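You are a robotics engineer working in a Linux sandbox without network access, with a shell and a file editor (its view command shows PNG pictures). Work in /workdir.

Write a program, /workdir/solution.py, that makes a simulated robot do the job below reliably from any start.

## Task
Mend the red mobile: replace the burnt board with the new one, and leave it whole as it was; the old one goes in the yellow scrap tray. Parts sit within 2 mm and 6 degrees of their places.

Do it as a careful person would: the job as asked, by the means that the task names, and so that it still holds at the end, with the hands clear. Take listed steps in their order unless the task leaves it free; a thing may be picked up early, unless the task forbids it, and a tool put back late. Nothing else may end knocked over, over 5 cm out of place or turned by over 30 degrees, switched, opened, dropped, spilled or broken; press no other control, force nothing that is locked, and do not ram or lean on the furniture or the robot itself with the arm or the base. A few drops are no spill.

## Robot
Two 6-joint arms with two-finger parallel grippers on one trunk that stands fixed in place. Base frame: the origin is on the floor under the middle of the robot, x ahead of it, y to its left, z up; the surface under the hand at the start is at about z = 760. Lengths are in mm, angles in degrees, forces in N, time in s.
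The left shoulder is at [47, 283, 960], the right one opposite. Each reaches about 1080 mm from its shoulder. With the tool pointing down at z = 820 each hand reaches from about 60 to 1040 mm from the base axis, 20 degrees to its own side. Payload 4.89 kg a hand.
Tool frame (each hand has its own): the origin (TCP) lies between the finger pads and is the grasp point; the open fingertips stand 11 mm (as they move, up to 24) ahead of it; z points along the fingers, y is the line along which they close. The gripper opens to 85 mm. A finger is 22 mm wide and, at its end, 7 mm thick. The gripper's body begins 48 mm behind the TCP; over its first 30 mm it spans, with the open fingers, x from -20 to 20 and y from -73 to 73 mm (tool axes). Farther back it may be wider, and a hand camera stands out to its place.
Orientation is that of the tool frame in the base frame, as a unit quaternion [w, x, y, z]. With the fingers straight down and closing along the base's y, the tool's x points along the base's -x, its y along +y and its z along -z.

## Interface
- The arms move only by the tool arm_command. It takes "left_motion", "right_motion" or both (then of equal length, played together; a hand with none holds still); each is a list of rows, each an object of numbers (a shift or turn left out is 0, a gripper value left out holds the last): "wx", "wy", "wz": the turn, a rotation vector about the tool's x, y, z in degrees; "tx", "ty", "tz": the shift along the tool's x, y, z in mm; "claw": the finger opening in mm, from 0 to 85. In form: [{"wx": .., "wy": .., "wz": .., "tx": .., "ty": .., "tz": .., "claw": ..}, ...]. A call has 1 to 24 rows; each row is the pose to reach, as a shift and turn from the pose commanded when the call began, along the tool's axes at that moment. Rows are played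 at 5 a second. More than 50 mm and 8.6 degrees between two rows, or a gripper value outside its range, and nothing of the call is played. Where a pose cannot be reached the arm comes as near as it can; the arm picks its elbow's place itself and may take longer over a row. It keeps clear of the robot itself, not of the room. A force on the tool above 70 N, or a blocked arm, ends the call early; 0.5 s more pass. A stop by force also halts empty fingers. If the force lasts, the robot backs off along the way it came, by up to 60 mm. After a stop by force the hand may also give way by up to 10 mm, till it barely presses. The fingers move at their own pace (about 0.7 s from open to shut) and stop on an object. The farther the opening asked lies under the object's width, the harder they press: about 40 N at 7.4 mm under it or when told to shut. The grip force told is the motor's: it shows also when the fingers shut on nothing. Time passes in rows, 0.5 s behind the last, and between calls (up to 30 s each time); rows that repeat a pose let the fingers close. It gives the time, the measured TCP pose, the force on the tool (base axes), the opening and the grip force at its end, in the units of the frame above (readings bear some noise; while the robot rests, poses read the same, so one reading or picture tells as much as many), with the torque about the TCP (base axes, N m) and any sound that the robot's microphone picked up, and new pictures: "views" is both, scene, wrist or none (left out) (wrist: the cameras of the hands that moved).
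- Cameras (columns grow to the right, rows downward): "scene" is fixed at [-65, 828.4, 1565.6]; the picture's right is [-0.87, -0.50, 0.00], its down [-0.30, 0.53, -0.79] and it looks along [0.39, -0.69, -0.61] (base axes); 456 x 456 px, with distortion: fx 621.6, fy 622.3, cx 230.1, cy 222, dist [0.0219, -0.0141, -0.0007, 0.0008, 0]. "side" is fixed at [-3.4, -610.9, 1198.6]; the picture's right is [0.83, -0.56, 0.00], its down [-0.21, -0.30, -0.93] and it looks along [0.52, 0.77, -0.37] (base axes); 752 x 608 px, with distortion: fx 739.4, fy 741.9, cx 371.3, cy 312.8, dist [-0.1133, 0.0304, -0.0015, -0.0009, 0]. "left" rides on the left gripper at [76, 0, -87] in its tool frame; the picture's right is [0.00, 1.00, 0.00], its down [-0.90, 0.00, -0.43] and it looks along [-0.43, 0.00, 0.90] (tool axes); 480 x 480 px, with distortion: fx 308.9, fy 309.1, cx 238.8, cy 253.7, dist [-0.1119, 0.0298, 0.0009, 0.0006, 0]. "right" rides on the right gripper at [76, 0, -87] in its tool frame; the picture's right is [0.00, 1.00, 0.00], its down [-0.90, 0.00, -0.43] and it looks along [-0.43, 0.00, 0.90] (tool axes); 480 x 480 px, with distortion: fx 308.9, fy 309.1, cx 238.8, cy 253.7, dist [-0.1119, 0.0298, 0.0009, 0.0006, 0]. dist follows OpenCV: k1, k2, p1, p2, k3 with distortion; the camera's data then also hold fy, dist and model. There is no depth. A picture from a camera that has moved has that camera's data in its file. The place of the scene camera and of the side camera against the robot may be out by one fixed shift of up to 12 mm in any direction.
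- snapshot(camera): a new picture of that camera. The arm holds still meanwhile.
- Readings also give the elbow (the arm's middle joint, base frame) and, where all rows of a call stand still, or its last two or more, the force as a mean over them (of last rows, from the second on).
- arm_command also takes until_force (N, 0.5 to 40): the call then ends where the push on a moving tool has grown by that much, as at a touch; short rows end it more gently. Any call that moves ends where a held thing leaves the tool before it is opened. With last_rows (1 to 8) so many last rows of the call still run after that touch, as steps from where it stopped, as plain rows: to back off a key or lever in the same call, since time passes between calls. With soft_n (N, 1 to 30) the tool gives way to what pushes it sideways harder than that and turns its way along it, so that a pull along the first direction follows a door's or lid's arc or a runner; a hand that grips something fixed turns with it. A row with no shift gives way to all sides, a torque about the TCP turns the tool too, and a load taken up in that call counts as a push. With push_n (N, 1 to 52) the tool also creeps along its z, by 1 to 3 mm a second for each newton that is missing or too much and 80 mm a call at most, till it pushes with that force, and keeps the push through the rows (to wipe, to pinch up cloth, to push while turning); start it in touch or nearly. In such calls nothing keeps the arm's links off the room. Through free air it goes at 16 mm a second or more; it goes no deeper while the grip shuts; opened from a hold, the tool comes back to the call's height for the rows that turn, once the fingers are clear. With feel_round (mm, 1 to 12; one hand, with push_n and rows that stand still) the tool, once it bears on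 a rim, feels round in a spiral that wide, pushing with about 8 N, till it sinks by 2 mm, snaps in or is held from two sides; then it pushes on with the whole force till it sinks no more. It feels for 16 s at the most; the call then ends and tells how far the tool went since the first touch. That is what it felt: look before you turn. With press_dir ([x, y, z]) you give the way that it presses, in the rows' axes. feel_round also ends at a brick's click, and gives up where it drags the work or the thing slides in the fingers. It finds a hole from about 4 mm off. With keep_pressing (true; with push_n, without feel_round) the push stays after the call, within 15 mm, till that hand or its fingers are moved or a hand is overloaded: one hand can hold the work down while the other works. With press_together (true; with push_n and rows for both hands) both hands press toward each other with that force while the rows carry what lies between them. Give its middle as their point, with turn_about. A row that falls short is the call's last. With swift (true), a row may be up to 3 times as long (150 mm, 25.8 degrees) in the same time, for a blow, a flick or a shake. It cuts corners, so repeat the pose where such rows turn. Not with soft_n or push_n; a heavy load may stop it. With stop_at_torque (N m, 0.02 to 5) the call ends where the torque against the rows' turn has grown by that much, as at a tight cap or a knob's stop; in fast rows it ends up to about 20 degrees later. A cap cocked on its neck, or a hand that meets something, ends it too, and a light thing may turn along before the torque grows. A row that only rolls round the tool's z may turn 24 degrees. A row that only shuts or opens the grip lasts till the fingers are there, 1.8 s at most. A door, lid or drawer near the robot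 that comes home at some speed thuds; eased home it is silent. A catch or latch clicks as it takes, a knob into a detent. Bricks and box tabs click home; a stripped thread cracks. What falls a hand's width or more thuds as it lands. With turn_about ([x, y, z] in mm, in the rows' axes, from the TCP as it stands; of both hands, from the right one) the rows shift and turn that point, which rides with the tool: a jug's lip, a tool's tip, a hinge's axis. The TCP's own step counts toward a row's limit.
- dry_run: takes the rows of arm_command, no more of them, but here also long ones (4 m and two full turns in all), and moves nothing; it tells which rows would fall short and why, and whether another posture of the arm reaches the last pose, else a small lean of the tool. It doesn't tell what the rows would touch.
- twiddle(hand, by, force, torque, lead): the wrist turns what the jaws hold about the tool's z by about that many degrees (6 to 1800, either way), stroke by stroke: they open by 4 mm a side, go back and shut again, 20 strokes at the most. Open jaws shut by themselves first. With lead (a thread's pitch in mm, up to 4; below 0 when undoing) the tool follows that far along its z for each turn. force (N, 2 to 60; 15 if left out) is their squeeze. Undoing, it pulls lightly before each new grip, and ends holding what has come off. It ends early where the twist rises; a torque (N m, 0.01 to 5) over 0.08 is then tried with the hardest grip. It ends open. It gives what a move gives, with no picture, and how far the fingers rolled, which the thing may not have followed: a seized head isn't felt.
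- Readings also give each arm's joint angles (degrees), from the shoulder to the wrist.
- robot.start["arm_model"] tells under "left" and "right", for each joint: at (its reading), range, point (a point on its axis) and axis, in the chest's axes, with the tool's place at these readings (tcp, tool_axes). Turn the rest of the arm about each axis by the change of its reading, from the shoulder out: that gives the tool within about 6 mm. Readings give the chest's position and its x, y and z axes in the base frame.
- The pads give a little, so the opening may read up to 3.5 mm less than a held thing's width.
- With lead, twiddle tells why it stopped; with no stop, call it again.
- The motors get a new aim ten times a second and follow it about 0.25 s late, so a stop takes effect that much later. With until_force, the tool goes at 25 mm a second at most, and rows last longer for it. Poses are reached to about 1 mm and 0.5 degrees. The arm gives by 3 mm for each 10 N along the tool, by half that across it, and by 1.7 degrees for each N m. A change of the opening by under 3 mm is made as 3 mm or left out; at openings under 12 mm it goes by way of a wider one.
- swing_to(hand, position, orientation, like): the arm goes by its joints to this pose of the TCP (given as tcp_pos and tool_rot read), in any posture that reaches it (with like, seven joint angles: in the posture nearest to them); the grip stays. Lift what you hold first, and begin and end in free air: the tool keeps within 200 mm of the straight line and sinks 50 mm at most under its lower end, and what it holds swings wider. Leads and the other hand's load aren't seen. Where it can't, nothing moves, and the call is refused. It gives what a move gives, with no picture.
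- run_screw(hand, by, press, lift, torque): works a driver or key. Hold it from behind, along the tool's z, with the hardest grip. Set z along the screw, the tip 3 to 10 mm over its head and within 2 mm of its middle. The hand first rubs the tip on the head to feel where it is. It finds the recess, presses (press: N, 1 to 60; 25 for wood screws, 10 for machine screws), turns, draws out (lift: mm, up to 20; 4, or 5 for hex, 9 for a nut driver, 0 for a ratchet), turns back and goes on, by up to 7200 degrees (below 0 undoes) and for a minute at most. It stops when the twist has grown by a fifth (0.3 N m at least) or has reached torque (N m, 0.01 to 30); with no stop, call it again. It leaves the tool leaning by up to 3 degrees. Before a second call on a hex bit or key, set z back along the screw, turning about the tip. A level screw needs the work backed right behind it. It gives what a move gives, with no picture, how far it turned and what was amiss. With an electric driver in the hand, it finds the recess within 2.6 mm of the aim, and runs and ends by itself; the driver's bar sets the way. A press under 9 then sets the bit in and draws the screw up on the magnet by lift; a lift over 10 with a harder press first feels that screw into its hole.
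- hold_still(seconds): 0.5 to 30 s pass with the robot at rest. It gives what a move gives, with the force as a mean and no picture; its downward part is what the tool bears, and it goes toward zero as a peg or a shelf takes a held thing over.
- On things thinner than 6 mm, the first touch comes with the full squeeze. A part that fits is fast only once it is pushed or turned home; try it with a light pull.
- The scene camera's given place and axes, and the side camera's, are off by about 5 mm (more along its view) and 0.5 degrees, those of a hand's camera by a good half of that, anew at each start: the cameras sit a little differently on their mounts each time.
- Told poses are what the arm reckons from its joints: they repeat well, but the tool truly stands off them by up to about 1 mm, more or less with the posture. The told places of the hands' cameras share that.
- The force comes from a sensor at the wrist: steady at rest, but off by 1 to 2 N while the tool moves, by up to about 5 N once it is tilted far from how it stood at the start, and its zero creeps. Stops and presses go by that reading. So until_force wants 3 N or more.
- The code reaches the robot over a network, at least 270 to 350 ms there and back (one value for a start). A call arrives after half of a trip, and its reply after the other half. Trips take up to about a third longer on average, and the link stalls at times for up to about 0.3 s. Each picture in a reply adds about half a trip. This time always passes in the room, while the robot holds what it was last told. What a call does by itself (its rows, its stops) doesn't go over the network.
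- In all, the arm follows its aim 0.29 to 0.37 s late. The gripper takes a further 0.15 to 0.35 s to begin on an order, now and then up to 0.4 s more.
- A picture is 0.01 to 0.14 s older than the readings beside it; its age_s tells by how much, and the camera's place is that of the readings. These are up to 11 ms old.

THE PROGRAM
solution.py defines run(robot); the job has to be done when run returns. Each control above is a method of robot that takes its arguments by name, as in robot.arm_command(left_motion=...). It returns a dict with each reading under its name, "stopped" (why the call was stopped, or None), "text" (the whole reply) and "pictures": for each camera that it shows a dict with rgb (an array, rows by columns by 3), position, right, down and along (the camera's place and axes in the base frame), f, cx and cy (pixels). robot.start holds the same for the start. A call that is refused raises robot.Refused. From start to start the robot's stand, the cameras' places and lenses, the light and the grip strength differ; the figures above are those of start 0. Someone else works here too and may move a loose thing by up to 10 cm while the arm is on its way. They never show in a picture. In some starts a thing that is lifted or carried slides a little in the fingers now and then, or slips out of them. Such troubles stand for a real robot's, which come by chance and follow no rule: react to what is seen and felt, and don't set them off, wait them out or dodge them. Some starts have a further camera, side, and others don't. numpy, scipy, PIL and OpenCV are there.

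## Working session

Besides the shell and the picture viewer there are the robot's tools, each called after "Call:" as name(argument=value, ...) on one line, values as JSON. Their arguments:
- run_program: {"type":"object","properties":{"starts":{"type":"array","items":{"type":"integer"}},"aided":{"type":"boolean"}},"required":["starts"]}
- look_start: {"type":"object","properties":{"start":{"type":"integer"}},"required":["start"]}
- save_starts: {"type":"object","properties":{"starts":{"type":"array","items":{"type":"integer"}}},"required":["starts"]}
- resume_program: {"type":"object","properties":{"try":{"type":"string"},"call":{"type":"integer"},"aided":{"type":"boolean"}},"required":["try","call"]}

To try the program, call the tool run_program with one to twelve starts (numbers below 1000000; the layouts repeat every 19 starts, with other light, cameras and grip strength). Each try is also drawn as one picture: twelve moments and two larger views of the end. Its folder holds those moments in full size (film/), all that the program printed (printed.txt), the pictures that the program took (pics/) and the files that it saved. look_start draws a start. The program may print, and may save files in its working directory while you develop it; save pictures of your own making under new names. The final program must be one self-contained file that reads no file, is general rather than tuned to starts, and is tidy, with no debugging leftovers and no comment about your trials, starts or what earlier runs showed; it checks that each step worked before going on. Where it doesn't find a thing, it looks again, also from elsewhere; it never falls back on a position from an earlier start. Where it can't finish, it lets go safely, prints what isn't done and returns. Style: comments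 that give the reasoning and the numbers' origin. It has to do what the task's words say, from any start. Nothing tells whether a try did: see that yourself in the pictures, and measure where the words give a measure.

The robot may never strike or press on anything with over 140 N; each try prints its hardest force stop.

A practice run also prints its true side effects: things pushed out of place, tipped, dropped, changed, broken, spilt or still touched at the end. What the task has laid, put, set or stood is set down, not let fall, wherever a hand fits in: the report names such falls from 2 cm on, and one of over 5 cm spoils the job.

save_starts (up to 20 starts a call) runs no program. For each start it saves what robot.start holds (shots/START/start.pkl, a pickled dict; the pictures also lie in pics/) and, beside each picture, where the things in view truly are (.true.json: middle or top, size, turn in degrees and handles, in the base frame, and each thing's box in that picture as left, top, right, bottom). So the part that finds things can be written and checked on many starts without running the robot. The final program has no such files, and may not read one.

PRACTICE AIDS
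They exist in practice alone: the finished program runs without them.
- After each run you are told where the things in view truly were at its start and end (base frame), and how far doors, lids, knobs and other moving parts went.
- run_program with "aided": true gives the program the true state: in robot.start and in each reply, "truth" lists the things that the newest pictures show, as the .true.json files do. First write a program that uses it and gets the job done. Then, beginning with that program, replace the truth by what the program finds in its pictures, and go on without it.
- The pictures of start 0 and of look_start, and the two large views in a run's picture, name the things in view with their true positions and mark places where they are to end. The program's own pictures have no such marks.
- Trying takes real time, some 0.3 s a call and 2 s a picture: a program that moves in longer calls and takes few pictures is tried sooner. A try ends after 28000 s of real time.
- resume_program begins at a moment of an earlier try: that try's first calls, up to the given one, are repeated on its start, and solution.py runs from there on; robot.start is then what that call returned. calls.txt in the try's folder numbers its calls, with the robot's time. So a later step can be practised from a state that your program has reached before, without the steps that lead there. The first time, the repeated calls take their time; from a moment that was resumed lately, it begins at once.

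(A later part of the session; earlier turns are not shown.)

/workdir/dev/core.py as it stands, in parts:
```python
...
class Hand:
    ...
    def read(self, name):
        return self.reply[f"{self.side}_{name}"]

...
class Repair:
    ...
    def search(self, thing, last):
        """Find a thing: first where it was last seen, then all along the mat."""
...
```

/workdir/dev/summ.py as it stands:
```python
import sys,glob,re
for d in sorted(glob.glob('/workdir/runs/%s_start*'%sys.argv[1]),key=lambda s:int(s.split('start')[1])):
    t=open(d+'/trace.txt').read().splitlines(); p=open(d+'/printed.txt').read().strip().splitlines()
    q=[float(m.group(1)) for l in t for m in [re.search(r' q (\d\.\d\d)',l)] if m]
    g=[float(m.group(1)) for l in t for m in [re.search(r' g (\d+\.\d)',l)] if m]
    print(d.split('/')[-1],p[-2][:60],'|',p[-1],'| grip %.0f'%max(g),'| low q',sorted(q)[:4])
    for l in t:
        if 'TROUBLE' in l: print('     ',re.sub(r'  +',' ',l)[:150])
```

Call:
run_program(starts=[6,100,101,102,103,104,105,106,107,108,109,110], aided=true)

```text
start 6: the program ran to its end; ended at 438 s after 246 calls; force stops 0; side effects: none; picture: runs/024_start6/film.png
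truly, at the start (base frame, mm): new board middle [515.0, 115.0, 777.0], turned -90.0 degrees; keypad shell middle [505.0, -60.0, 787.0], turned -90.0 degrees; battery cover middle [505.0, -60.0, 792.0], turned -90.0 degrees; yellow scrap tray top [495.0, -265.0, 770.0], turned -90.0 degrees; leaflet middle [695.0, -20.0, 893.0], turned -90.0 degrees; volume key middle [813.0, -507.0, 763.0], turned 67.0 degrees; sim card middle [830.0, -455.0, 762.0], turned 92.0 degrees; sim card middle [830.0, -476.0, 762.0], turned -177.0 degrees; sim tray middle [837.0, -498.0, 765.0], turned 95.0 degrees; suction cup middle [700.0, 240.0, 781.0], turned 90.0 degrees; phone holder middle [505.0, -67.0, 775.0], turned -90.0 degrees; fingerprint sensor middle [861.0, -469.0, 763.0], turned 86.0 degrees; cleaning brush middle [862.0, -317.0, 772.0], turned 63.0 degrees; job board middle [455.0, -60.0, 766.0], turned -90.0 degrees; picture frame middle [603.0, -726.0, 818.0], turned 90.0 degrees; scrap tray middle [495.0, -265.0, 775.0], turned -90.0 degrees
truly, at the end (base frame, mm): new board middle [505.0, -72.0, 790.0], turned -90.0 degrees; keypad shell middle [505.0, -60.0, 787.0], turned -90.0 degrees; battery cover middle [505.0, -60.0, 792.0], turned -90.0 degrees; burnt board middle [493.0, -267.0, 774.0], turned -92.0 degrees; yellow scrap tray top [495.0, -265.0, 770.0], turned -90.0 degrees; phone holder middle [505.0, -67.0, 775.0], turned -90.0 degrees; leaflet middle [695.0, -20.0, 893.0], turned -90.0 degrees; job board middle [455.0, -60.0, 766.0], turned -90.0 degrees; scrap tray middle [495.0, -265.0, 775.0], turned -90.0 degrees; suction cup middle [700.0, 240.0, 781.0], turned 90.0 degrees; inner frame middle [885.0, -158.0, 766.0], turned -1.0 degrees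; picture frame strut middle [525.0, -726.0, 798.0], turned to 0.0 degrees (shut -88.0, open 0.0); precision screwdriver middle [836.0, -277.0, 770.0], turned 61.0 degrees; screwdriver swivel cap middle [866.0, -225.0, 770.0], turned to -0.0 degrees (shut 0.0, open 360.0); back cover middle [889.0, -155.0, 761.0], turned 1.0 degrees; picture frame middle [603.0, -726.0, 818.0], turned 90.0 degrees
truly, parts that move: picture frame strut turns from -88 (shut) to 0 (open) degrees: 0 at the start, 0 to 0 on the way, 0 at the end; screwdriver swivel cap turns from 0 (shut) to 360 (open) degrees: -0 at the start, -0 to -0 on the way, -0 at the end
The mobile is mended.
calls 246 time 437.4 pics 64

start 100: the program ran to its end; ended at 448 s after 238 calls; force stops 0; side effects: none; picture: runs/024_start100/film.png
truly, at the start (base frame, mm): new board middle [415.0, 215.0, 777.0], turned -90.0 degrees; keypad shell middle [405.0, 40.0, 787.0], turned -90.0 degrees; battery cover middle [405.0, 40.0, 792.0], turned -90.0 degrees; yellow scrap tray top [395.0, -165.0, 770.0], turned -90.0 degrees; scrap tray middle [395.0, -165.0, 775.0], turned -90.0 degrees; suction cup middle [600.0, 340.0, 781.0], turned 90.0 degrees; precision screwdriver middle [736.0, -178.0, 770.0], turned 60.0 degrees; cleaning brush middle [762.0, -217.0, 772.0], turned 63.0 degrees; leaflet middle [595.0, 80.0, 893.0], turned -90.0 degrees; sim card middle [730.0, -355.0, 762.0], turned 92.0 degrees; screwdriver swivel cap middle [766.0, -125.0, 770.0], turned to -0.0 degrees (shut 0.0, open 360.0); phone holder middle [405.0, 33.0, 775.0], turned -90.0 degrees; sim tray middle [737.0, -399.0, 765.0], turned 95.0 degrees; warming plate middle [635.0, 600.0, 794.0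], turned 90.0 degrees; inner frame middle [784.0, -58.0, 766.0], turned -1.0 degrees; job board middle [355.0, 40.0, 766.0], turned -90.0 degrees
truly, at the end (base frame, mm): new board middle [405.0, 28.0, 790.0], turned -90.0 degrees; keypad shell middle [405.0, 40.0, 787.0], turned -90.0 degrees; battery cover middle [405.0, 40.0, 792.0], turned -90.0 degrees; burnt board middle [394.0, -167.0, 774.0], turned -91.0 degrees; yellow scrap tray top [395.0, -165.0, 770.0], turned -90.0 degrees; phone holder middle [405.0, 33.0, 775.0], turned -90.0 degrees; leaflet middle [595.0, 80.0, 893.0], turned -90.0 degrees; job board middle [355.0, 40.0, 766.0], turned -90.0 degrees; scrap tray middle [395.0, -165.0, 775.0], turned -90.0 degrees; picture frame strut middle [425.0, -626.0, 798.0], turned to 0.0 degrees (shut -88.0, open 0.0); picture frame middle [503.0, -626.0, 818.0], turned 90.0 degrees; suction cup middle [600.0, 340.0, 781.0], turned 90.0 degrees; inner frame middle [784.0, -58.0, 766.0], turned -1.0 degrees; precision screwdriver middle [736.0, -178.0, 770.0], turned 60.0 degrees; screwdriver swivel cap middle [766.0, -125.0, 770.0], turned to -0.0 degrees (shut 0.0, open 360.0); back cover middle [789.0, -55.0, 761.0], turned 0.0 degrees
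truly, parts that move: screwdriver swivel cap turns from 0 (shut) to 360 (open) degrees: -0 at the start, -0 to -0 on the way, -0 at the end; picture frame strut turns from -88 (shut) to 0 (open) degrees: 0 at the start, 0 to 0 on the way, 0 at the end
The mobile is mended.
calls 238 time 447.4 pics 64

start 101: the program ran to its end; ended at 450 s after 266 calls; force stops 0; side effects: none; picture: runs/024_start101/film.png
truly, at the start (base frame, mm): new board middle [515.0, 115.0, 777.0], turned -90.0 degrees; keypad shell middle [505.0, -60.0, 787.0], turned -90.0 degrees; battery cover middle [505.0, -60.0, 792.0], turned -90.0 degrees; yellow scrap tray top [495.0, -265.0, 770.0], turned -90.0 degrees; leaflet middle [695.0, -20.0, 893.0], turned -90.0 degrees; scrap tray middle [495.0, -265.0, 775.0], turned -90.0 degrees; phone holder middle [505.0, -67.0, 775.0], turned -90.0 degrees; suction cup middle [700.0, 240.0, 781.0], turned 90.0 degrees; job board middle [455.0, -60.0, 766.0], turned -90.0 degrees; sim card middle [830.0, -455.0, 762.0], turned 92.0 degrees; cleaning brush middle [862.0, -317.0, 772.0], turned 63.0 degrees; precision screwdriver middle [836.0, -278.0, 770.0], turned 60.0 degrees; sim card middle [830.0, -476.0, 762.0], turned -177.0 degrees
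truly, at the end (base frame, mm): new board middle [505.0, -72.0, 790.0], turned -90.0 degrees; keypad shell middle [505.0, -60.0, 787.0], turned -90.0 degrees; battery cover middle [505.0, -60.0, 792.0], turned -90.0 degrees; burnt board middle [495.0, -267.0, 774.0], turned -90.0 degrees; yellow scrap tray top [495.0, -265.0, 770.0], turned -90.0 degrees; phone holder middle [505.0, -68.0, 775.0], turned -90.0 degrees; leaflet middle [695.0, -20.0, 893.0], turned -90.0 degrees; job board middle [455.0, -60.0, 766.0], turned -90.0 degrees; scrap tray middle [495.0, -265.0, 775.0], turned -90.0 degrees; suction cup middle [700.0, 240.0, 781.0], turned 90.0 degrees; picture frame strut middle [525.0, -726.0, 798.0], turned to 0.0 degrees (shut -88.0, open 0.0); precision screwdriver middle [836.0, -278.0, 770.0], turned 60.0 degrees; screwdriver swivel cap middle [866.0, -225.0, 770.0], turned to -0.0 degrees (shut 0.0, open 360.0); picture frame middle [603.0, -726.0, 818.0], turned 90.0 degrees; cleaning brush middle [862.0, -317.0, 772.0], turned 63.0 degrees
truly, parts that move: picture frame strut turns from -88 (shut) to 0 (open) degrees: 0 at the start, 0 to 0 on the way, 0 at the end; screwdriver swivel cap turns from 0 (shut) to 360 (open) degrees: -0 at the start, -0 to -0 on the way, -0 at the end
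Starting this step over: the aerial clip has moved.
The mobile is mended.
calls 266 time 450.1 pics 72

start 102: the program ran to its end; ended at 405 s after 237 calls; force stops 0; side effects: none; picture: runs/024_start102/film.png
truly, at the start (base frame, mm): new board middle [465.0, 115.0, 777.0], turned -90.0 degrees; keypad shell middle [455.0, -60.0, 787.0], turned -90.0 degrees; battery cover middle [455.0, -60.0, 792.0], turned -90.0 degrees; yellow scrap tray top [445.0, -265.0, 770.0], turned -90.0 degrees; leaflet middle [645.0, -20.0, 893.0], turned -90.0 degrees; suction cup middle [650.0, 240.0, 781.0], turned 90.0 degrees; scrap tray middle [445.0, -265.0, 775.0], turned -90.0 degrees; phone holder middle [455.0, -67.0, 775.0], turned -90.0 degrees; job board middle [405.0, -60.0, 766.0], turned -90.0 degrees; precision screwdriver middle [786.0, -278.0, 770.0], turned 60.0 degrees; warming plate middle [685.0, 500.0, 794.0], turned 90.0 degrees
truly, at the end (base frame, mm): new board middle [455.0, -72.0, 790.0], turned -90.0 degrees; keypad shell middle [455.0, -60.0, 787.0], turned -90.0 degrees; battery cover middle [455.0, -60.0, 792.0], turned -90.0 degrees; burnt board middle [445.0, -266.0, 774.0], turned -90.0 degrees; yellow scrap tray top [445.0, -265.0, 770.0], turned -90.0 degrees; phone holder middle [455.0, -68.0, 775.0], turned -90.0 degrees; leaflet middle [645.0, -20.0, 893.0], turned -90.0 degrees; job board middle [405.0, -60.0, 766.0], turned -90.0 degrees; scrap tray middle [445.0, -265.0, 775.0], turned -90.0 degrees; picture frame strut middle [475.0, -726.0, 798.0], turned to 0.0 degrees (shut -88.0, open 0.0); suction cup middle [650.0, 240.0, 781.0], turned 90.0 degrees; picture frame middle [553.0, -726.0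, 818.0], turned 90.0 degrees; precision screwdriver middle [786.0, -278.0, 770.0], turned 60.0 degrees; cleaning brush middle [812.0, -317.0, 772.0], turned 63.0 degrees
truly, parts that move: picture frame strut turns from -88 (shut) to 0 (open) degrees: 0 at the start, 0 to 0 on the way, 0 at the end; screwdriver swivel cap turns from 0 (shut) to 360 (open) degrees: -0 at the start, -0 to -0 on the way, -0 at the end
The mobile is mended.
calls 237 time 404.4 pics 64

start 103: the program ran to its end; ended at 421 s after 237 calls; force stops 0; side effects: none; picture: runs/024_start103/film.png
truly, at the start (base frame, mm): new board middle [415.0, 165.0, 777.0], turned -90.0 degrees; keypad shell middle [405.0, -10.0, 787.0], turned -90.0 degrees; battery cover middle [405.0, -10.0, 792.0], turned -90.0 degrees; yellow scrap tray top [395.0, -215.0, 770.0], turned -90.0 degrees; suction cup middle [600.0, 290.0, 781.0], turned 90.0 degrees; leaflet middle [595.0, 30.0, 893.0], turned -90.0 degrees; precision screwdriver middle [736.0, -228.0, 770.0], turned 60.0 degrees; cleaning brush middle [762.0, -267.0, 772.0], turned 63.0 degrees; screwdriver swivel cap middle [766.0, -175.0, 770.0], turned to -0.0 degrees (shut 0.0, open 360.0); scrap tray middle [395.0, -215.0, 775.0], turned -90.0 degrees; sim card middle [730.0, -405.0, 762.0], turned 92.0 degrees; sim card middle [730.0, -426.0, 762.0], turned -177.0 degrees; inner frame middle [784.0, -108.0, 766.0], turned -1.0 degrees; volume key middle [712.0, -458.0, 763.0], turned 67.0 degrees; pry tool middle [824.0, -210.0, 763.0], turned 54.0 degrees; repair mat middle [825.0, -325.0, 762.0], turned 90.0 degrees
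truly, at the end (base frame, mm): new board middle [405.0, -22.0, 790.0], turned -90.0 degrees; keypad shell middle [405.0, -10.0, 787.0], turned -90.0 degrees; battery cover middle [405.0, -10.0, 792.0], turned -90.0 degrees; burnt board middle [395.0, -218.0, 774.0], turned -90.0 degrees; yellow scrap tray top [395.0, -215.0, 770.0], turned -90.0 degrees; phone holder middle [405.0, -17.0, 775.0], turned -90.0 degrees; leaflet middle [595.0, 30.0, 893.0], turned -90.0 degrees; job board middle [355.0, -10.0, 766.0], turned -90.0 degrees; scrap tray middle [395.0, -215.0, 775.0], turned -90.0 degrees; picture frame strut middle [425.0, -676.0, 798.0], turned to 0.0 degrees (shut -88.0, open 0.0); picture frame middle [503.0, -676.0, 818.0], turned 90.0 degrees; suction cup middle [600.0, 290.0, 781.0], turned 90.0 degrees; inner frame middle [784.0, -108.0, 766.0], turned -1.0 degrees; back cover middle [789.0, -105.0, 761.0], turned 0.0 degrees; cleaning brush middle [762.0, -267.0, 772.0], turned 63.0 degrees
truly, parts that move: screwdriver swivel cap turns from 0 (shut) to 360 (open) degrees: -0 at the start, -0 to -0 on the way, -0 at the end; picture frame strut turns from -88 (shut) to 0 (open) degrees: 0 at the start, 0 to 0 on the way, 0 at the end
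The mobile is mended.
calls 237 time 420.6 pics 64

start 104: the program ran to its end; ended at 412 s after 238 calls; force stops 0; side effects: none; picture: runs/024_start104/film.png
truly, at the start (base frame, mm): new board middle [465.0, 165.0, 777.0], turned -90.0 degrees; keypad shell middle [455.0, -10.0, 787.0], turned -90.0 degrees; battery cover middle [455.0, -10.0, 792.0], turned -90.0 degrees; yellow scrap tray top [445.0, -215.0, 770.0], turned -90.0 degrees; cleaning brush middle [812.0, -267.0, 772.0], turned 63.0 degrees; precision screwdriver middle [786.0, -228.0, 770.0], turned 60.0 degrees; sim card middle [780.0, -405.0, 762.0], turned 92.0 degrees; screwdriver swivel cap middle [816.0, -175.0, 770.0], turned to -0.0 degrees (shut 0.0, open 360.0); scrap tray middle [445.0, -215.0, 775.0], turned -90.0 degrees; sim card middle [780.0, -426.0, 762.0], turned -177.0 degrees; volume key middle [762.0, -458.0, 763.0], turned 67.0 degrees; sim tray middle [787.0, -449.0, 765.0], turned 95.0 degrees; repair mat middle [875.0, -325.0, 762.0], turned 90.0 degrees; pry tool middle [874.0, -210.0, 763.0], turned 54.0 degrees; leaflet middle [645.0, 30.0, 893.0], turned -90.0 degrees; suction cup middle [650.0, 290.0, 781.0], turned 90.0 degrees
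truly, at the end (base frame, mm): new board middle [455.0, -22.0, 790.0], turned -90.0 degrees; keypad shell middle [455.0, -10.0, 787.0], turned -90.0 degrees; battery cover middle [455.0, -10.0, 792.0], turned -90.0 degrees; burnt board middle [443.0, -216.0, 774.0], turned -90.0 degrees; yellow scrap tray top [445.0, -215.0, 770.0], turned -90.0 degrees; phone holder middle [455.0, -18.0, 775.0], turned -90.0 degrees; leaflet middle [645.0, 30.0, 893.0], turned -90.0 degrees; job board middle [405.0, -10.0, 766.0], turned -90.0 degrees; scrap tray middle [445.0, -215.0, 775.0], turned -90.0 degrees; picture frame strut middle [475.0, -676.0, 798.0], turned to 0.0 degrees (shut -88.0, open 0.0); picture frame middle [553.0, -676.0, 818.0], turned 90.0 degrees; suction cup middle [650.0, 290.0, 781.0], turned 90.0 degrees; inner frame middle [834.0, -108.0, 766.0], turned -1.0 degrees; cleaning brush middle [812.0, -267.0, 772.0], turned 63.0 degrees
truly, parts that move: screwdriver swivel cap turns from 0 (shut) to 360 (open) degrees: -0 at the start, -0 to -0 on the way, -0 at the end; picture frame strut turns from -88 (shut) to 0 (open) degrees: 0 at the start, 0 to 0 on the way, 0 at the end
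The mobile is mended.
calls 238 time 411.4 pics 64

start 105: the program ran to its end; ended at 421 s after 239 calls; force stops 0; side effects: none; picture: runs/024_start105/film.png
truly, at the start (base frame, mm): new board middle [515.0, 115.0, 777.0], turned -90.0 degrees; keypad shell middle [505.0, -60.0, 787.0], turned -90.0 degrees; battery cover middle [505.0, -60.0, 792.0], turned -90.0 degrees; yellow scrap tray top [495.0, -265.0, 770.0], turned -90.0 degrees; suction cup middle [700.0, 240.0, 781.0], turned 90.0 degrees; scrap tray middle [495.0, -265.0, 775.0], turned -90.0 degrees; leaflet middle [695.0, -20.0, 893.0], turned -90.0 degrees; warming plate middle [735.0, 500.0, 794.0], turned 90.0 degrees; sim card middle [830.0, -455.0, 762.0], turned 92.0 degrees; sim card middle [830.0, -476.0, 762.0], turned -177.0 degrees; cleaning brush middle [862.0, -317.0, 772.0], turned 63.0 degrees; magnifying glass middle [895.0, 410.0, 769.0], turned 98.0 degrees; sim tray middle [837.0, -498.0, 765.0], turned 95.0 degrees; picture frame middle [603.0, -726.0, 818.0], turned 90.0 degrees; precision screwdriver middle [836.0, -277.0, 770.0], turned 61.0 degrees; picture frame strut middle [525.0, -726.0, 798.0], turned to 0.0 degrees (shut -88.0, open 0.0)
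truly, at the end (base frame, mm): new board middle [505.0, -72.0, 790.0], turned -90.0 degrees; keypad shell middle [505.0, -60.0, 787.0], turned -90.0 degrees; battery cover middle [505.0, -60.0, 792.0], turned -90.0 degrees; burnt board middle [494.0, -266.0, 774.0], turned -90.0 degrees; yellow scrap tray top [495.0, -265.0, 770.0], turned -90.0 degrees; phone holder middle [505.0, -67.0, 775.0], turned -90.0 degrees; leaflet middle [695.0, -20.0, 893.0], turned -90.0 degrees; job board middle [455.0, -60.0, 766.0], turned -90.0 degrees; scrap tray middle [495.0, -265.0, 775.0], turned -90.0 degrees; suction cup middle [700.0, 240.0, 781.0], turned 90.0 degrees; picture frame strut middle [525.0, -726.0, 798.0], turned to 0.0 degrees (shut -88.0, open 0.0); precision screwdriver middle [836.0, -277.0, 770.0], turned 61.0 degrees; picture frame middle [603.0, -726.0, 818.0], turned 90.0 degrees; cleaning brush middle [862.0, -317.0, 772.0], turned 63.0 degrees
truly, parts that move: picture frame strut turns from -88 (shut) to 0 (open) degrees: 0 at the start, 0 to 0 on the way, 0 at the end; warming plate heat dial turns from 0 (shut) to 240 (open) degrees: 0 at the start, 0 to 0 on the way, 0 at the end; screwdriver swivel cap turns from 0 (shut) to 360 (open) degrees: -0 at the start, -0 to -0 on the way, -0 at the end
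The mobile is mended.
calls 239 time 421.2 pics 64

start 106: the program ran to its end; ended at 430 s after 238 calls; force stops 0; side effects: none; picture: runs/024_start106/film.png
truly, at the start (base frame, mm): new board middle [465.0, 115.0, 777.0], turned -90.0 degrees; keypad shell middle [455.0, -60.0, 787.0], turned -90.0 degrees; battery cover middle [455.0, -60.0, 792.0], turned -90.0 degrees; yellow scrap tray top [445.0, -265.0, 770.0], turned -90.0 degrees; suction cup middle [650.0, 240.0, 781.0], turned 90.0 degrees; leaflet middle [645.0, -20.0, 893.0], turned -90.0 degrees; scrap tray middle [445.0, -265.0, 775.0], turned -90.0 degrees; warming plate middle [685.0, 500.0, 794.0], turned 90.0 degrees; magnifying glass middle [845.0, 410.0, 769.0], turned 98.0 degrees; phone holder middle [455.0, -67.0, 775.0], turned -90.0 degrees; sim card middle [780.0, -455.0, 762.0], turned 92.0 degrees; swollen battery middle [975.0, 249.0, 764.0], turned 98.0 degrees; cleaning brush middle [812.0, -317.0, 772.0], turned 63.0 degrees; precision screwdriver middle [786.0, -278.0, 770.0], turned 60.0 degrees; sim card middle [780.0, -476.0, 762.0], turned -177.0 degrees; job board middle [405.0, -60.0, 766.0], turned -90.0 degrees
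truly, at the end (base frame, mm): new board middle [455.0, -72.0, 790.0], turned -90.0 degrees; keypad shell middle [455.0, -60.0, 787.0], turned -90.0 degrees; battery cover middle [455.0, -60.0, 792.0], turned -90.0 degrees; burnt board middle [445.0, -267.0, 774.0], turned -90.0 degrees; yellow scrap tray top [445.0, -265.0, 770.0], turned -90.0 degrees; phone holder middle [455.0, -68.0, 775.0], turned -90.0 degrees; job board middle [405.0, -60.0, 766.0], turned -90.0 degrees; leaflet middle [645.0, -20.0, 893.0], turned -90.0 degrees; scrap tray middle [445.0, -265.0, 775.0], turned -90.0 degrees; picture frame strut middle [475.0, -726.0, 798.0], turned to 0.0 degrees (shut -88.0, open 0.0); picture frame middle [553.0, -726.0, 818.0], turned 90.0 degrees; suction cup middle [650.0, 240.0, 781.0], turned 90.0 degrees; inner frame middle [834.0, -158.0, 766.0], turned -1.0 degrees
truly, parts that move: screwdriver swivel cap turns from 0 (shut) to 360 (open) degrees: -0 at the start, -0 to -0 on the way, -0 at the end; picture frame strut turns from -88 (shut) to 0 (open) degrees: 0 at the start, 0 to 0 on the way, 0 at the end
The mobile is mended.
calls 238 time 429.7 pics 64

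start 107: the program ran to its end; ended at 425 s after 239 calls; force stops 0; side effects: none; picture: runs/024_start107/film.png
truly, at the start (base frame, mm): new board middle [415.0, 165.0, 777.0], turned -90.0 degrees; keypad shell middle [405.0, -10.0, 787.0], turned -90.0 degrees; battery cover middle [405.0, -10.0, 792.0], turned -90.0 degrees; yellow scrap tray top [395.0, -215.0, 770.0], turned -90.0 degrees; cleaning brush middle [762.0, -267.0, 772.0], turned 63.0 degrees; precision screwdriver middle [736.0, -227.0, 770.0], turned 61.0 degrees; sim card middle [730.0, -405.0, 762.0], turned 92.0 degrees; sim card middle [730.0, -426.0, 762.0], turned -177.0 degrees; screwdriver swivel cap middle [766.0, -175.0, 770.0], turned to -0.0 degrees (shut 0.0, open 360.0); fingerprint sensor middle [761.0, -419.0, 763.0], turned 86.0 degrees; repair mat middle [825.0, -325.0, 762.0], turned 90.0 degrees; sim tray middle [737.0, -448.0, 765.0], turned 95.0 degrees; volume key middle [713.0, -457.0, 763.0], turned 67.0 degrees; suction cup middle [600.0, 290.0, 781.0], turned 90.0 degrees; pry tool middle [824.0, -210.0, 763.0], turned 54.0 degrees; speaker cover middle [797.0, -450.0, 763.0], turned 76.0 degrees
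truly, at the end (base frame, mm): new board middle [405.0, -22.0, 790.0], turned -90.0 degrees; keypad shell middle [405.0, -10.0, 787.0], turned -90.0 degrees; battery cover middle [405.0, -10.0, 792.0], turned -90.0 degrees; burnt board middle [395.0, -217.0, 774.0], turned -90.0 degrees; yellow scrap tray top [395.0, -215.0, 770.0], turned -90.0 degrees; phone holder middle [405.0, -17.0, 775.0], turned -90.0 degrees; leaflet middle [595.0, 30.0, 893.0], turned -90.0 degrees; job board middle [355.0, -10.0, 766.0], turned -90.0 degrees; scrap tray middle [395.0, -215.0, 775.0], turned -90.0 degrees; picture frame strut middle [425.0, -676.0, 798.0], turned to 0.0 degrees (shut -88.0, open 0.0); picture frame middle [503.0, -676.0, 818.0], turned 90.0 degrees; suction cup middle [600.0, 290.0, 781.0], turned 90.0 degrees; inner frame middle [785.0, -108.0, 766.0], turned -1.0 degrees; precision screwdriver middle [736.0, -227.0, 770.0], turned 61.0 degrees; screwdriver swivel cap middle [766.0, -175.0, 770.0], turned to -0.0 degrees (shut 0.0, open 360.0); back cover middle [789.0, -105.0, 761.0], turned 1.0 degrees
truly, parts that move: screwdriver swivel cap turns from 0 (shut) to 360 (open) degrees: -0 at the start, -0 to -0 on the way, -0 at the end; picture frame strut turns from -88 (shut) to 0 (open) degrees: 0 at the start, 0 to 0 on the way, 0 at the end
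The mobile is mended.
calls 239 time 425.3 pics 64

start 108: the program ran to its end; ended at 418 s after 238 calls; force stops 0; side effects: none; picture: runs/024_start108/film.png
truly, at the start (base frame, mm): new board middle [465.0, 165.0, 777.0], turned -90.0 degrees; keypad shell middle [455.0, -10.0, 787.0], turned -90.0 degrees; battery cover middle [455.0, -10.0, 792.0], turned -90.0 degrees; yellow scrap tray top [445.0, -215.0, 770.0], turned -90.0 degrees; suction cup middle [650.0, 290.0, 781.0], turned 90.0 degrees; leaflet middle [645.0, 30.0, 893.0], turned -90.0 degrees; scrap tray middle [445.0, -215.0, 775.0], turned -90.0 degrees; cleaning brush middle [812.0, -267.0, 772.0], turned 63.0 degrees; precision screwdriver middle [786.0, -228.0, 770.0], turned 60.0 degrees; sim card middle [780.0, -405.0, 762.0], turned 92.0 degrees; sim card middle [780.0, -426.0, 762.0], turned -177.0 degrees; screwdriver swivel cap middle [816.0, -175.0, 770.0], turned to -0.0 degrees (shut 0.0, open 360.0); warming plate middle [685.0, 550.0, 794.0], turned 90.0 degrees; sim tray middle [787.0, -449.0, 765.0], turned 95.0 degrees; repair mat middle [875.0, -325.0, 762.0], turned 90.0 degrees; phone holder middle [455.0, -17.0, 775.0], turned -90.0 degrees
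truly, at the end (base frame, mm): new board middle [455.0, -22.0, 790.0], turned -90.0 degrees; keypad shell middle [455.0, -10.0, 787.0], turned -90.0 degrees; battery cover middle [455.0, -10.0, 792.0], turned -90.0 degrees; burnt board middle [444.0, -216.0, 774.0], turned -90.0 degrees; yellow scrap tray top [445.0, -215.0, 770.0], turned -90.0 degrees; phone holder middle [455.0, -18.0, 775.0], turned -90.0 degrees; leaflet middle [645.0, 30.0, 893.0], turned -90.0 degrees; job board middle [405.0, -10.0, 766.0], turned -90.0 degrees; scrap tray middle [445.0, -215.0, 775.0], turned -90.0 degrees; picture frame strut middle [475.0, -676.0, 798.0], turned to 0.0 degrees (shut -88.0, open 0.0); picture frame middle [553.0, -676.0, 818.0], turned 90.0 degrees; suction cup middle [650.0, 290.0, 781.0], turned 90.0 degrees; inner frame middle [834.0, -108.0, 766.0], turned -1.0 degrees; precision screwdriver middle [786.0, -228.0, 770.0], turned 60.0 degrees; screwdriver swivel cap middle [816.0, -175.0, 770.0], turned to -0.0 degrees (shut 0.0, open 360.0); back cover middle [839.0, -105.0, 761.0], turned 0.0 degrees
truly, parts that move: screwdriver swivel cap turns from 0 (shut) to 360 (open) degrees: -0 at the start, -0 to -0 on the way, -0 at the end; picture frame strut turns from -88 (shut) to 0 (open) degrees: 0 at the start, 0 to 0 on the way, 0 at the end
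The mobile is mended.
calls 238 time 417.6 pics 64

start 109: the program ran to its end; ended at 427 s after 240 calls; force stops 0; side effects: none; picture: runs/024_start109/film.png
truly, at the start (base frame, mm): new board middle [465.0, 165.0, 777.0], turned -90.0 degrees; keypad shell middle [455.0, -10.0, 787.0], turned -90.0 degrees; battery cover middle [455.0, -10.0, 792.0], turned -90.0 degrees; yellow scrap tray top [445.0, -215.0, 770.0], turned -90.0 degrees; suction cup middle [650.0, 290.0, 781.0], turned 90.0 degrees; leaflet middle [645.0, 30.0, 893.0], turned -90.0 degrees; sim card middle [780.0, -405.0, 762.0], turned 92.0 degrees; cleaning brush middle [812.0, -267.0, 772.0], turned 63.0 degrees; sim card middle [780.0, -426.0, 762.0], turned -177.0 degrees; sim tray middle [787.0, -449.0, 765.0], turned 95.0 degrees; precision screwdriver middle [786.0, -228.0, 770.0], turned 60.0 degrees; repair mat middle [875.0, -325.0, 762.0], turned 90.0 degrees; speaker cover middle [847.0, -450.0, 763.0], turned 76.0 degrees; screwdriver swivel cap middle [816.0, -175.0, 770.0], turned to -0.0 degrees (shut 0.0, open 360.0); warming plate middle [685.0, 550.0, 794.0], turned 90.0 degrees; scrap tray middle [445.0, -215.0, 775.0], turned -90.0 degrees
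truly, at the end (base frame, mm): new board middle [455.0, -22.0, 790.0], turned -90.0 degrees; keypad shell middle [455.0, -10.0, 787.0], turned -90.0 degrees; battery cover middle [455.0, -10.0, 792.0], turned -90.0 degrees; burnt board middle [444.0, -215.0, 774.0], turned -90.0 degrees; yellow scrap tray top [445.0, -215.0, 770.0], turned -90.0 degrees; phone holder middle [455.0, -17.0, 775.0], turned -90.0 degrees; leaflet middle [645.0, 30.0, 893.0], turned -90.0 degrees; job board middle [405.0, -10.0, 766.0], turned -90.0 degrees; scrap tray middle [445.0, -215.0, 775.0], turned -90.0 degrees; picture frame strut middle [475.0, -676.0, 798.0], turned to 0.0 degrees (shut -88.0, open 0.0); picture frame middle [553.0, -676.0, 818.0], turned 90.0 degrees; suction cup middle [650.0, 290.0, 781.0], turned 90.0 degrees; inner frame middle [834.0, -108.0, 766.0], turned -1.0 degrees; back cover middle [839.0, -105.0, 761.0], turned 0.0 degrees; cleaning brush middle [812.0, -267.0, 772.0], turned 63.0 degrees
truly, parts that move: screwdriver swivel cap turns from 0 (shut) to 360 (open) degrees: -0 at the start, -0 to -0 on the way, -0 at the end; picture frame strut turns from -88 (shut) to 0 (open) degrees: 0 at the start, 0 to 0 on the way, 0 at the end
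The mobile is mended.
calls 240 time 426.9 pics 64

start 110: the program ran to its end; ended at 433 s after 240 calls; force stops 0; side effects: none; picture: runs/024_start110/film.png
truly, at the start (base frame, mm): new board middle [465.0, 165.0, 777.0], turned -90.0 degrees; keypad shell middle [455.0, -10.0, 787.0], turned -90.0 degrees; battery cover middle [455.0, -10.0, 792.0], turned -90.0 degrees; yellow scrap tray top [445.0, -215.0, 770.0], turned -90.0 degrees; scrap tray middle [445.0, -215.0, 775.0], turned -90.0 degrees; suction cup middle [650.0, 290.0, 781.0], turned 90.0 degrees; leaflet middle [645.0, 30.0, 893.0], turned -90.0 degrees; phone holder middle [455.0, -17.0, 775.0], turned -90.0 degrees; job board middle [405.0, -10.0, 766.0], turned -90.0 degrees; precision screwdriver middle [786.0, -228.0, 770.0], turned 60.0 degrees; screwdriver swivel cap middle [816.0, -175.0, 770.0], turned to -0.0 degrees (shut 0.0, open 360.0); cleaning brush middle [812.0, -267.0, 772.0], turned 63.0 degrees; warming plate middle [685.0, 550.0, 794.0], turned 90.0 degrees; inner frame middle [834.0, -108.0, 766.0], turned -1.0 degrees; back cover middle [839.0, -105.0, 761.0], turned 0.0 degrees; pry tool middle [874.0, -210.0, 763.0], turned 54.0 degrees
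truly, at the end (base frame, mm): new board middle [455.0, -22.0, 790.0], turned -90.0 degrees; keypad shell middle [455.0, -10.0, 787.0], turned -90.0 degrees; battery cover middle [455.0, -10.0, 792.0], turned -90.0 degrees; burnt board middle [445.0, -216.0, 774.0], turned -90.0 degrees; yellow scrap tray top [445.0, -215.0, 770.0], turned -90.0 degrees; phone holder middle [455.0, -18.0, 775.0], turned -90.0 degrees; leaflet middle [645.0, 30.0, 893.0], turned -90.0 degrees; job board middle [405.0, -10.0, 766.0], turned -90.0 degrees; scrap tray middle [445.0, -215.0, 775.0], turned -90.0 degrees; picture frame strut middle [475.0, -676.0, 798.0], turned to 0.0 degrees (shut -88.0, open 0.0); picture frame middle [553.0, -676.0, 818.0], turned 90.0 degrees; suction cup middle [650.0, 290.0, 781.0], turned 90.0 degrees; inner frame middle [834.0, -108.0, 766.0], turned -1.0 degrees; precision screwdriver middle [786.0, -228.0, 770.0], turned 60.0 degrees; screwdriver swivel cap middle [816.0, -175.0, 770.0], turned to -0.0 degrees (shut 0.0, open 360.0); back cover middle [839.0, -105.0, 761.0], turned 0.0 degrees
truly, parts that move: screwdriver swivel cap turns from 0 (shut) to 360 (open) degrees: -0 at the start, -0 to -0 on the way, -0 at the end; picture frame strut turns from -88 (shut) to 0 (open) degrees: 0 at the start, 0 to 0 on the way, 0 at the end
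The mobile is mended.
calls 240 time 432.6 pics 64
```

```bash
cd /workdir; python3 dev/summ.py 024; python3 - <<'E'
import glob,re,numpy as np
M={}
for d in sorted(glob.glob('runs/02[34]_start*')):
    t=open(d+'/trace.txt').read().splitlines(); stage=''
    for l in t:
        m=re.search(r'> (put_in|lay_aside|scrap) \((.*)\)',l)
        if m: stage=m.group(1)
        m=re.search(r'seat miss ([a-z ]+) \[(.*)\]',l)
        if m: M.setdefault((m.group(1),stage=='put_in'),[]).append([float(x) for x in m.group(2).split()])
np.set_printoptions(suppress=True,precision=2)
for k,v in M.items():
    v=np.array(v); print(k,len(v),'min',v.min(0)[[0,1,2,3,5]],'max',v.max(0)[[0,1,2,3,5]])
for d in sorted(glob.glob('runs/02[34]_start*')):
    t=open(d+'/trace.txt').read().splitlines()
    print(d[5:],[re.sub(' +',' ',l[10:]) for l in t if 'mount' in l][0][:140],'snapF',[float(re.search(r"push_n': ([\d.]+)",l).group(1)) if 'push_n' in l else l for l in t if l.endswith(' snap')], 'probes',sum('> probe' in l for l in t))
E
```

```text
024_start6 The mobile is mended. | calls 246 time 437.4 pics 64 | grip 27 | low q [0.72, 0.82, 0.82, 0.83]
024_start100 The mobile is mended. | calls 238 time 447.4 pics 64 | grip 32 | low q [0.83, 0.83, 0.84, 0.84]
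024_start101 The mobile is mended. | calls 266 time 450.1 pics 72 | grip 25 | low q [0.0, 0.0, 0.83, 0.85]
      182 305.9 TROUBLE pick the aerial clip has moved
024_start102 The mobile is mended. | calls 237 time 404.4 pics 64 | grip 40 | low q [0.79, 0.81, 0.82, 0.85]
024_start103 The mobile is mended. | calls 237 time 420.6 pics 64 | grip 35 | low q [0.73, 0.75, 0.78, 0.81]
024_start104 The mobile is mended. | calls 238 time 411.4 pics 64 | grip 25 | low q [0.78, 0.81, 0.84, 0.84]
024_start105 The mobile is mended. | calls 239 time 421.2 pics 64 | grip 40 | low q [0.81, 0.82, 0.84, 0.84]
024_start106 The mobile is mended. | calls 238 time 429.7 pics 64 | grip 37 | low q [0.81, 0.82, 0.89, 0.89]
024_start107 The mobile is mended. | calls 239 time 425.3 pics 64 | grip 37 | low q [0.76, 0.83, 0.83, 0.85]
024_start108 The mobile is mended. | calls 238 time 417.6 pics 64 | grip 43 | low q [0.79, 0.79, 0.8, 0.8]
024_start109 The mobile is mended. | calls 240 time 426.9 pics 64 | grip 32 | low q [0.77, 0.8, 0.81, 0.81]
024_start110 The mobile is mended. | calls 240 time 432.6 pics 64 | grip 28 | low q [0.83, 0.83, 0.85, 0.86]
('cover', False) 14 min [-0.04 -0.05  0.03 -0.02 -0.01] max [0.08 0.13 0.61 0.07 0.09]
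('aerial clip', False) 14 min [-0.07 -0.1   0.14 -0.01 -0.1 ] max [ 0.04  0.25  1.26 -0.    0.21]
('battery', False) 14 min [-0.12 -0.1  -0.34 -0.02 -0.23] max [0.12 0.27 0.9  0.02 0.21]
('burnt board', False) 14 min [-0.38 -0.18 -0.17 -0.01 -0.26] max [0.27 0.4  1.21 0.01 0.21]
('new board', True) 14 min [-0.44 -0.37 -0.21 -0.02 -0.19] max [-0.02  0.49  1.16  0.01  0.36]
('battery', True) 14 min [-0.57 -0.54  0.03 -0.01 -0.19] max [0.27 0.62 0.69 0.02 0.23]
('aerial clip', True) 14 min [-0.05 -0.35 -0.2  -0.01 -0.21] max [0.04 0.2  1.   0.   1.05]
('cover', True) 14 min [-0.02 -0.09  0.01  0.   -0.12] max [0.09 0.2  0.79 0.07 0.19]
023_start12  mount [ 1.09 -1.71 4.11 0.22 -0.32 -0.14] level 765.80 phone [405.8 -10.5 765.8 y-0.2 t0.0] gain [1.55 1.29 1.16] snapF [20.2, 14.4, 27.3] probes 2
023_start3  mount [-0.02 -0.48 2.65 -0.31 0.26 -0.17] level 765.40 phone [405.0 -10.0 765.4 y-0.1 t0.0] gain [0.93 1.01 1.24] snapF [14.4, 21.2] probes 1
024_start100  mount [-1.82 -1.26 -2.8 0.15 0.06 -0.07] level 765.80 phone [405.5 39.6 765.8 y0.0 t0.0] gain [1.33 1.2 1.24] snapF [14.4, 21.8] probes 1
024_start101  mount [-0.22 -0.11 -7.6 -0.12 0.08 -0. ] level 765.70 phone [505.4 -60.5 765.7 y0.1 t0.0] gain [1.01 0.94 0.93] snapF [12.2, 20.0] probes 2
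024_start102  mount [-1.32 -2.03 -4.88 -0.21 -0.28 0.14] level 765.50 phone [454.7 -60.0 765.5 y-0.2 t0.0] gain [0.74 0.72 0.75] snapF [14.4, 19.4] probes 1
024_start103  mount [-0.41 -1.4 -3.21 -0.17 -0.12 0.32] level 765.40 phone [405.4 -9.5 765.4 y-0.3 t0.0] gain [1.41 1.26 1.16] snapF [14.4, 20.9] probes 1
024_start104  mount [ 3.09 0.84 -1.77 -0.02 0.14 0.05] level 765.80 phone [454.7 -10.2 765.8 y0.0 t0.0] gain [0.72 0.69 0.69] snapF [12.5, 21.8] probes 1
024_start105  mount [-3.46 0.8 -1.02 -0.05 -0. 0.21] level 765.60 phone [505.1 -60.1 765.6 y-0.1 t0.0] gain [0.95 0.83 0.77] snapF [14.4, 27.7] probes 1
024_start106  mount [ 0.66 1.61 -2.58 -0.14 -0.34 -0.13] level 765.20 phone [454.7 -60.1 765.2 y-0.0 t0.0] gain [0.67 0.6 0.58] snapF [14.4, 17.9] probes 1
024_start107  mount [-0.92 1.4 -4.46 0.11 0.18 0.12] level 765.50 phone [405.9 -9.7 765.5 y0.0 t0.0] gain [0.98 0.95 0.96] snapF [14.4, 23.0] probes 1
024_start108  mount [-1.86 1.43 3.2 -0.27 -0.01 -0.11] level 765.10 phone [454.9 -10.4 765.1 y-0.1 t0.0] gain [0.83 0.77 0.7 ] snapF [14.4, 20.0] probes 1
024_start109  mount [ 3.27 1.99 -3.8 -0.21 0.01 -0.05] level 765.80 phone [454.9 -10.3 765.8 y0.1 t0.0] gain [1.38 1.35 1.36] snapF [14.4, 26.5] probes 1
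024_start110  mount [ 0.34 -1.64 -0.96 -0.32 -0.27 0.03] level 765.40 phone [454.8 -9.5 765.4 y0.1 t0.0] gain [0.81 0.8 0.78] snapF [13.6, 24.8] probes 1
024_start6  mount [ 1.15 1.75 5.89 -0.09 -0.03 0.39] level 765.50 phone [504.6 -59.5 765.5 y-0.1 t0.0] gain [0.79 0.95 1.02] snapF [12.2, 20.0] probes 2
```

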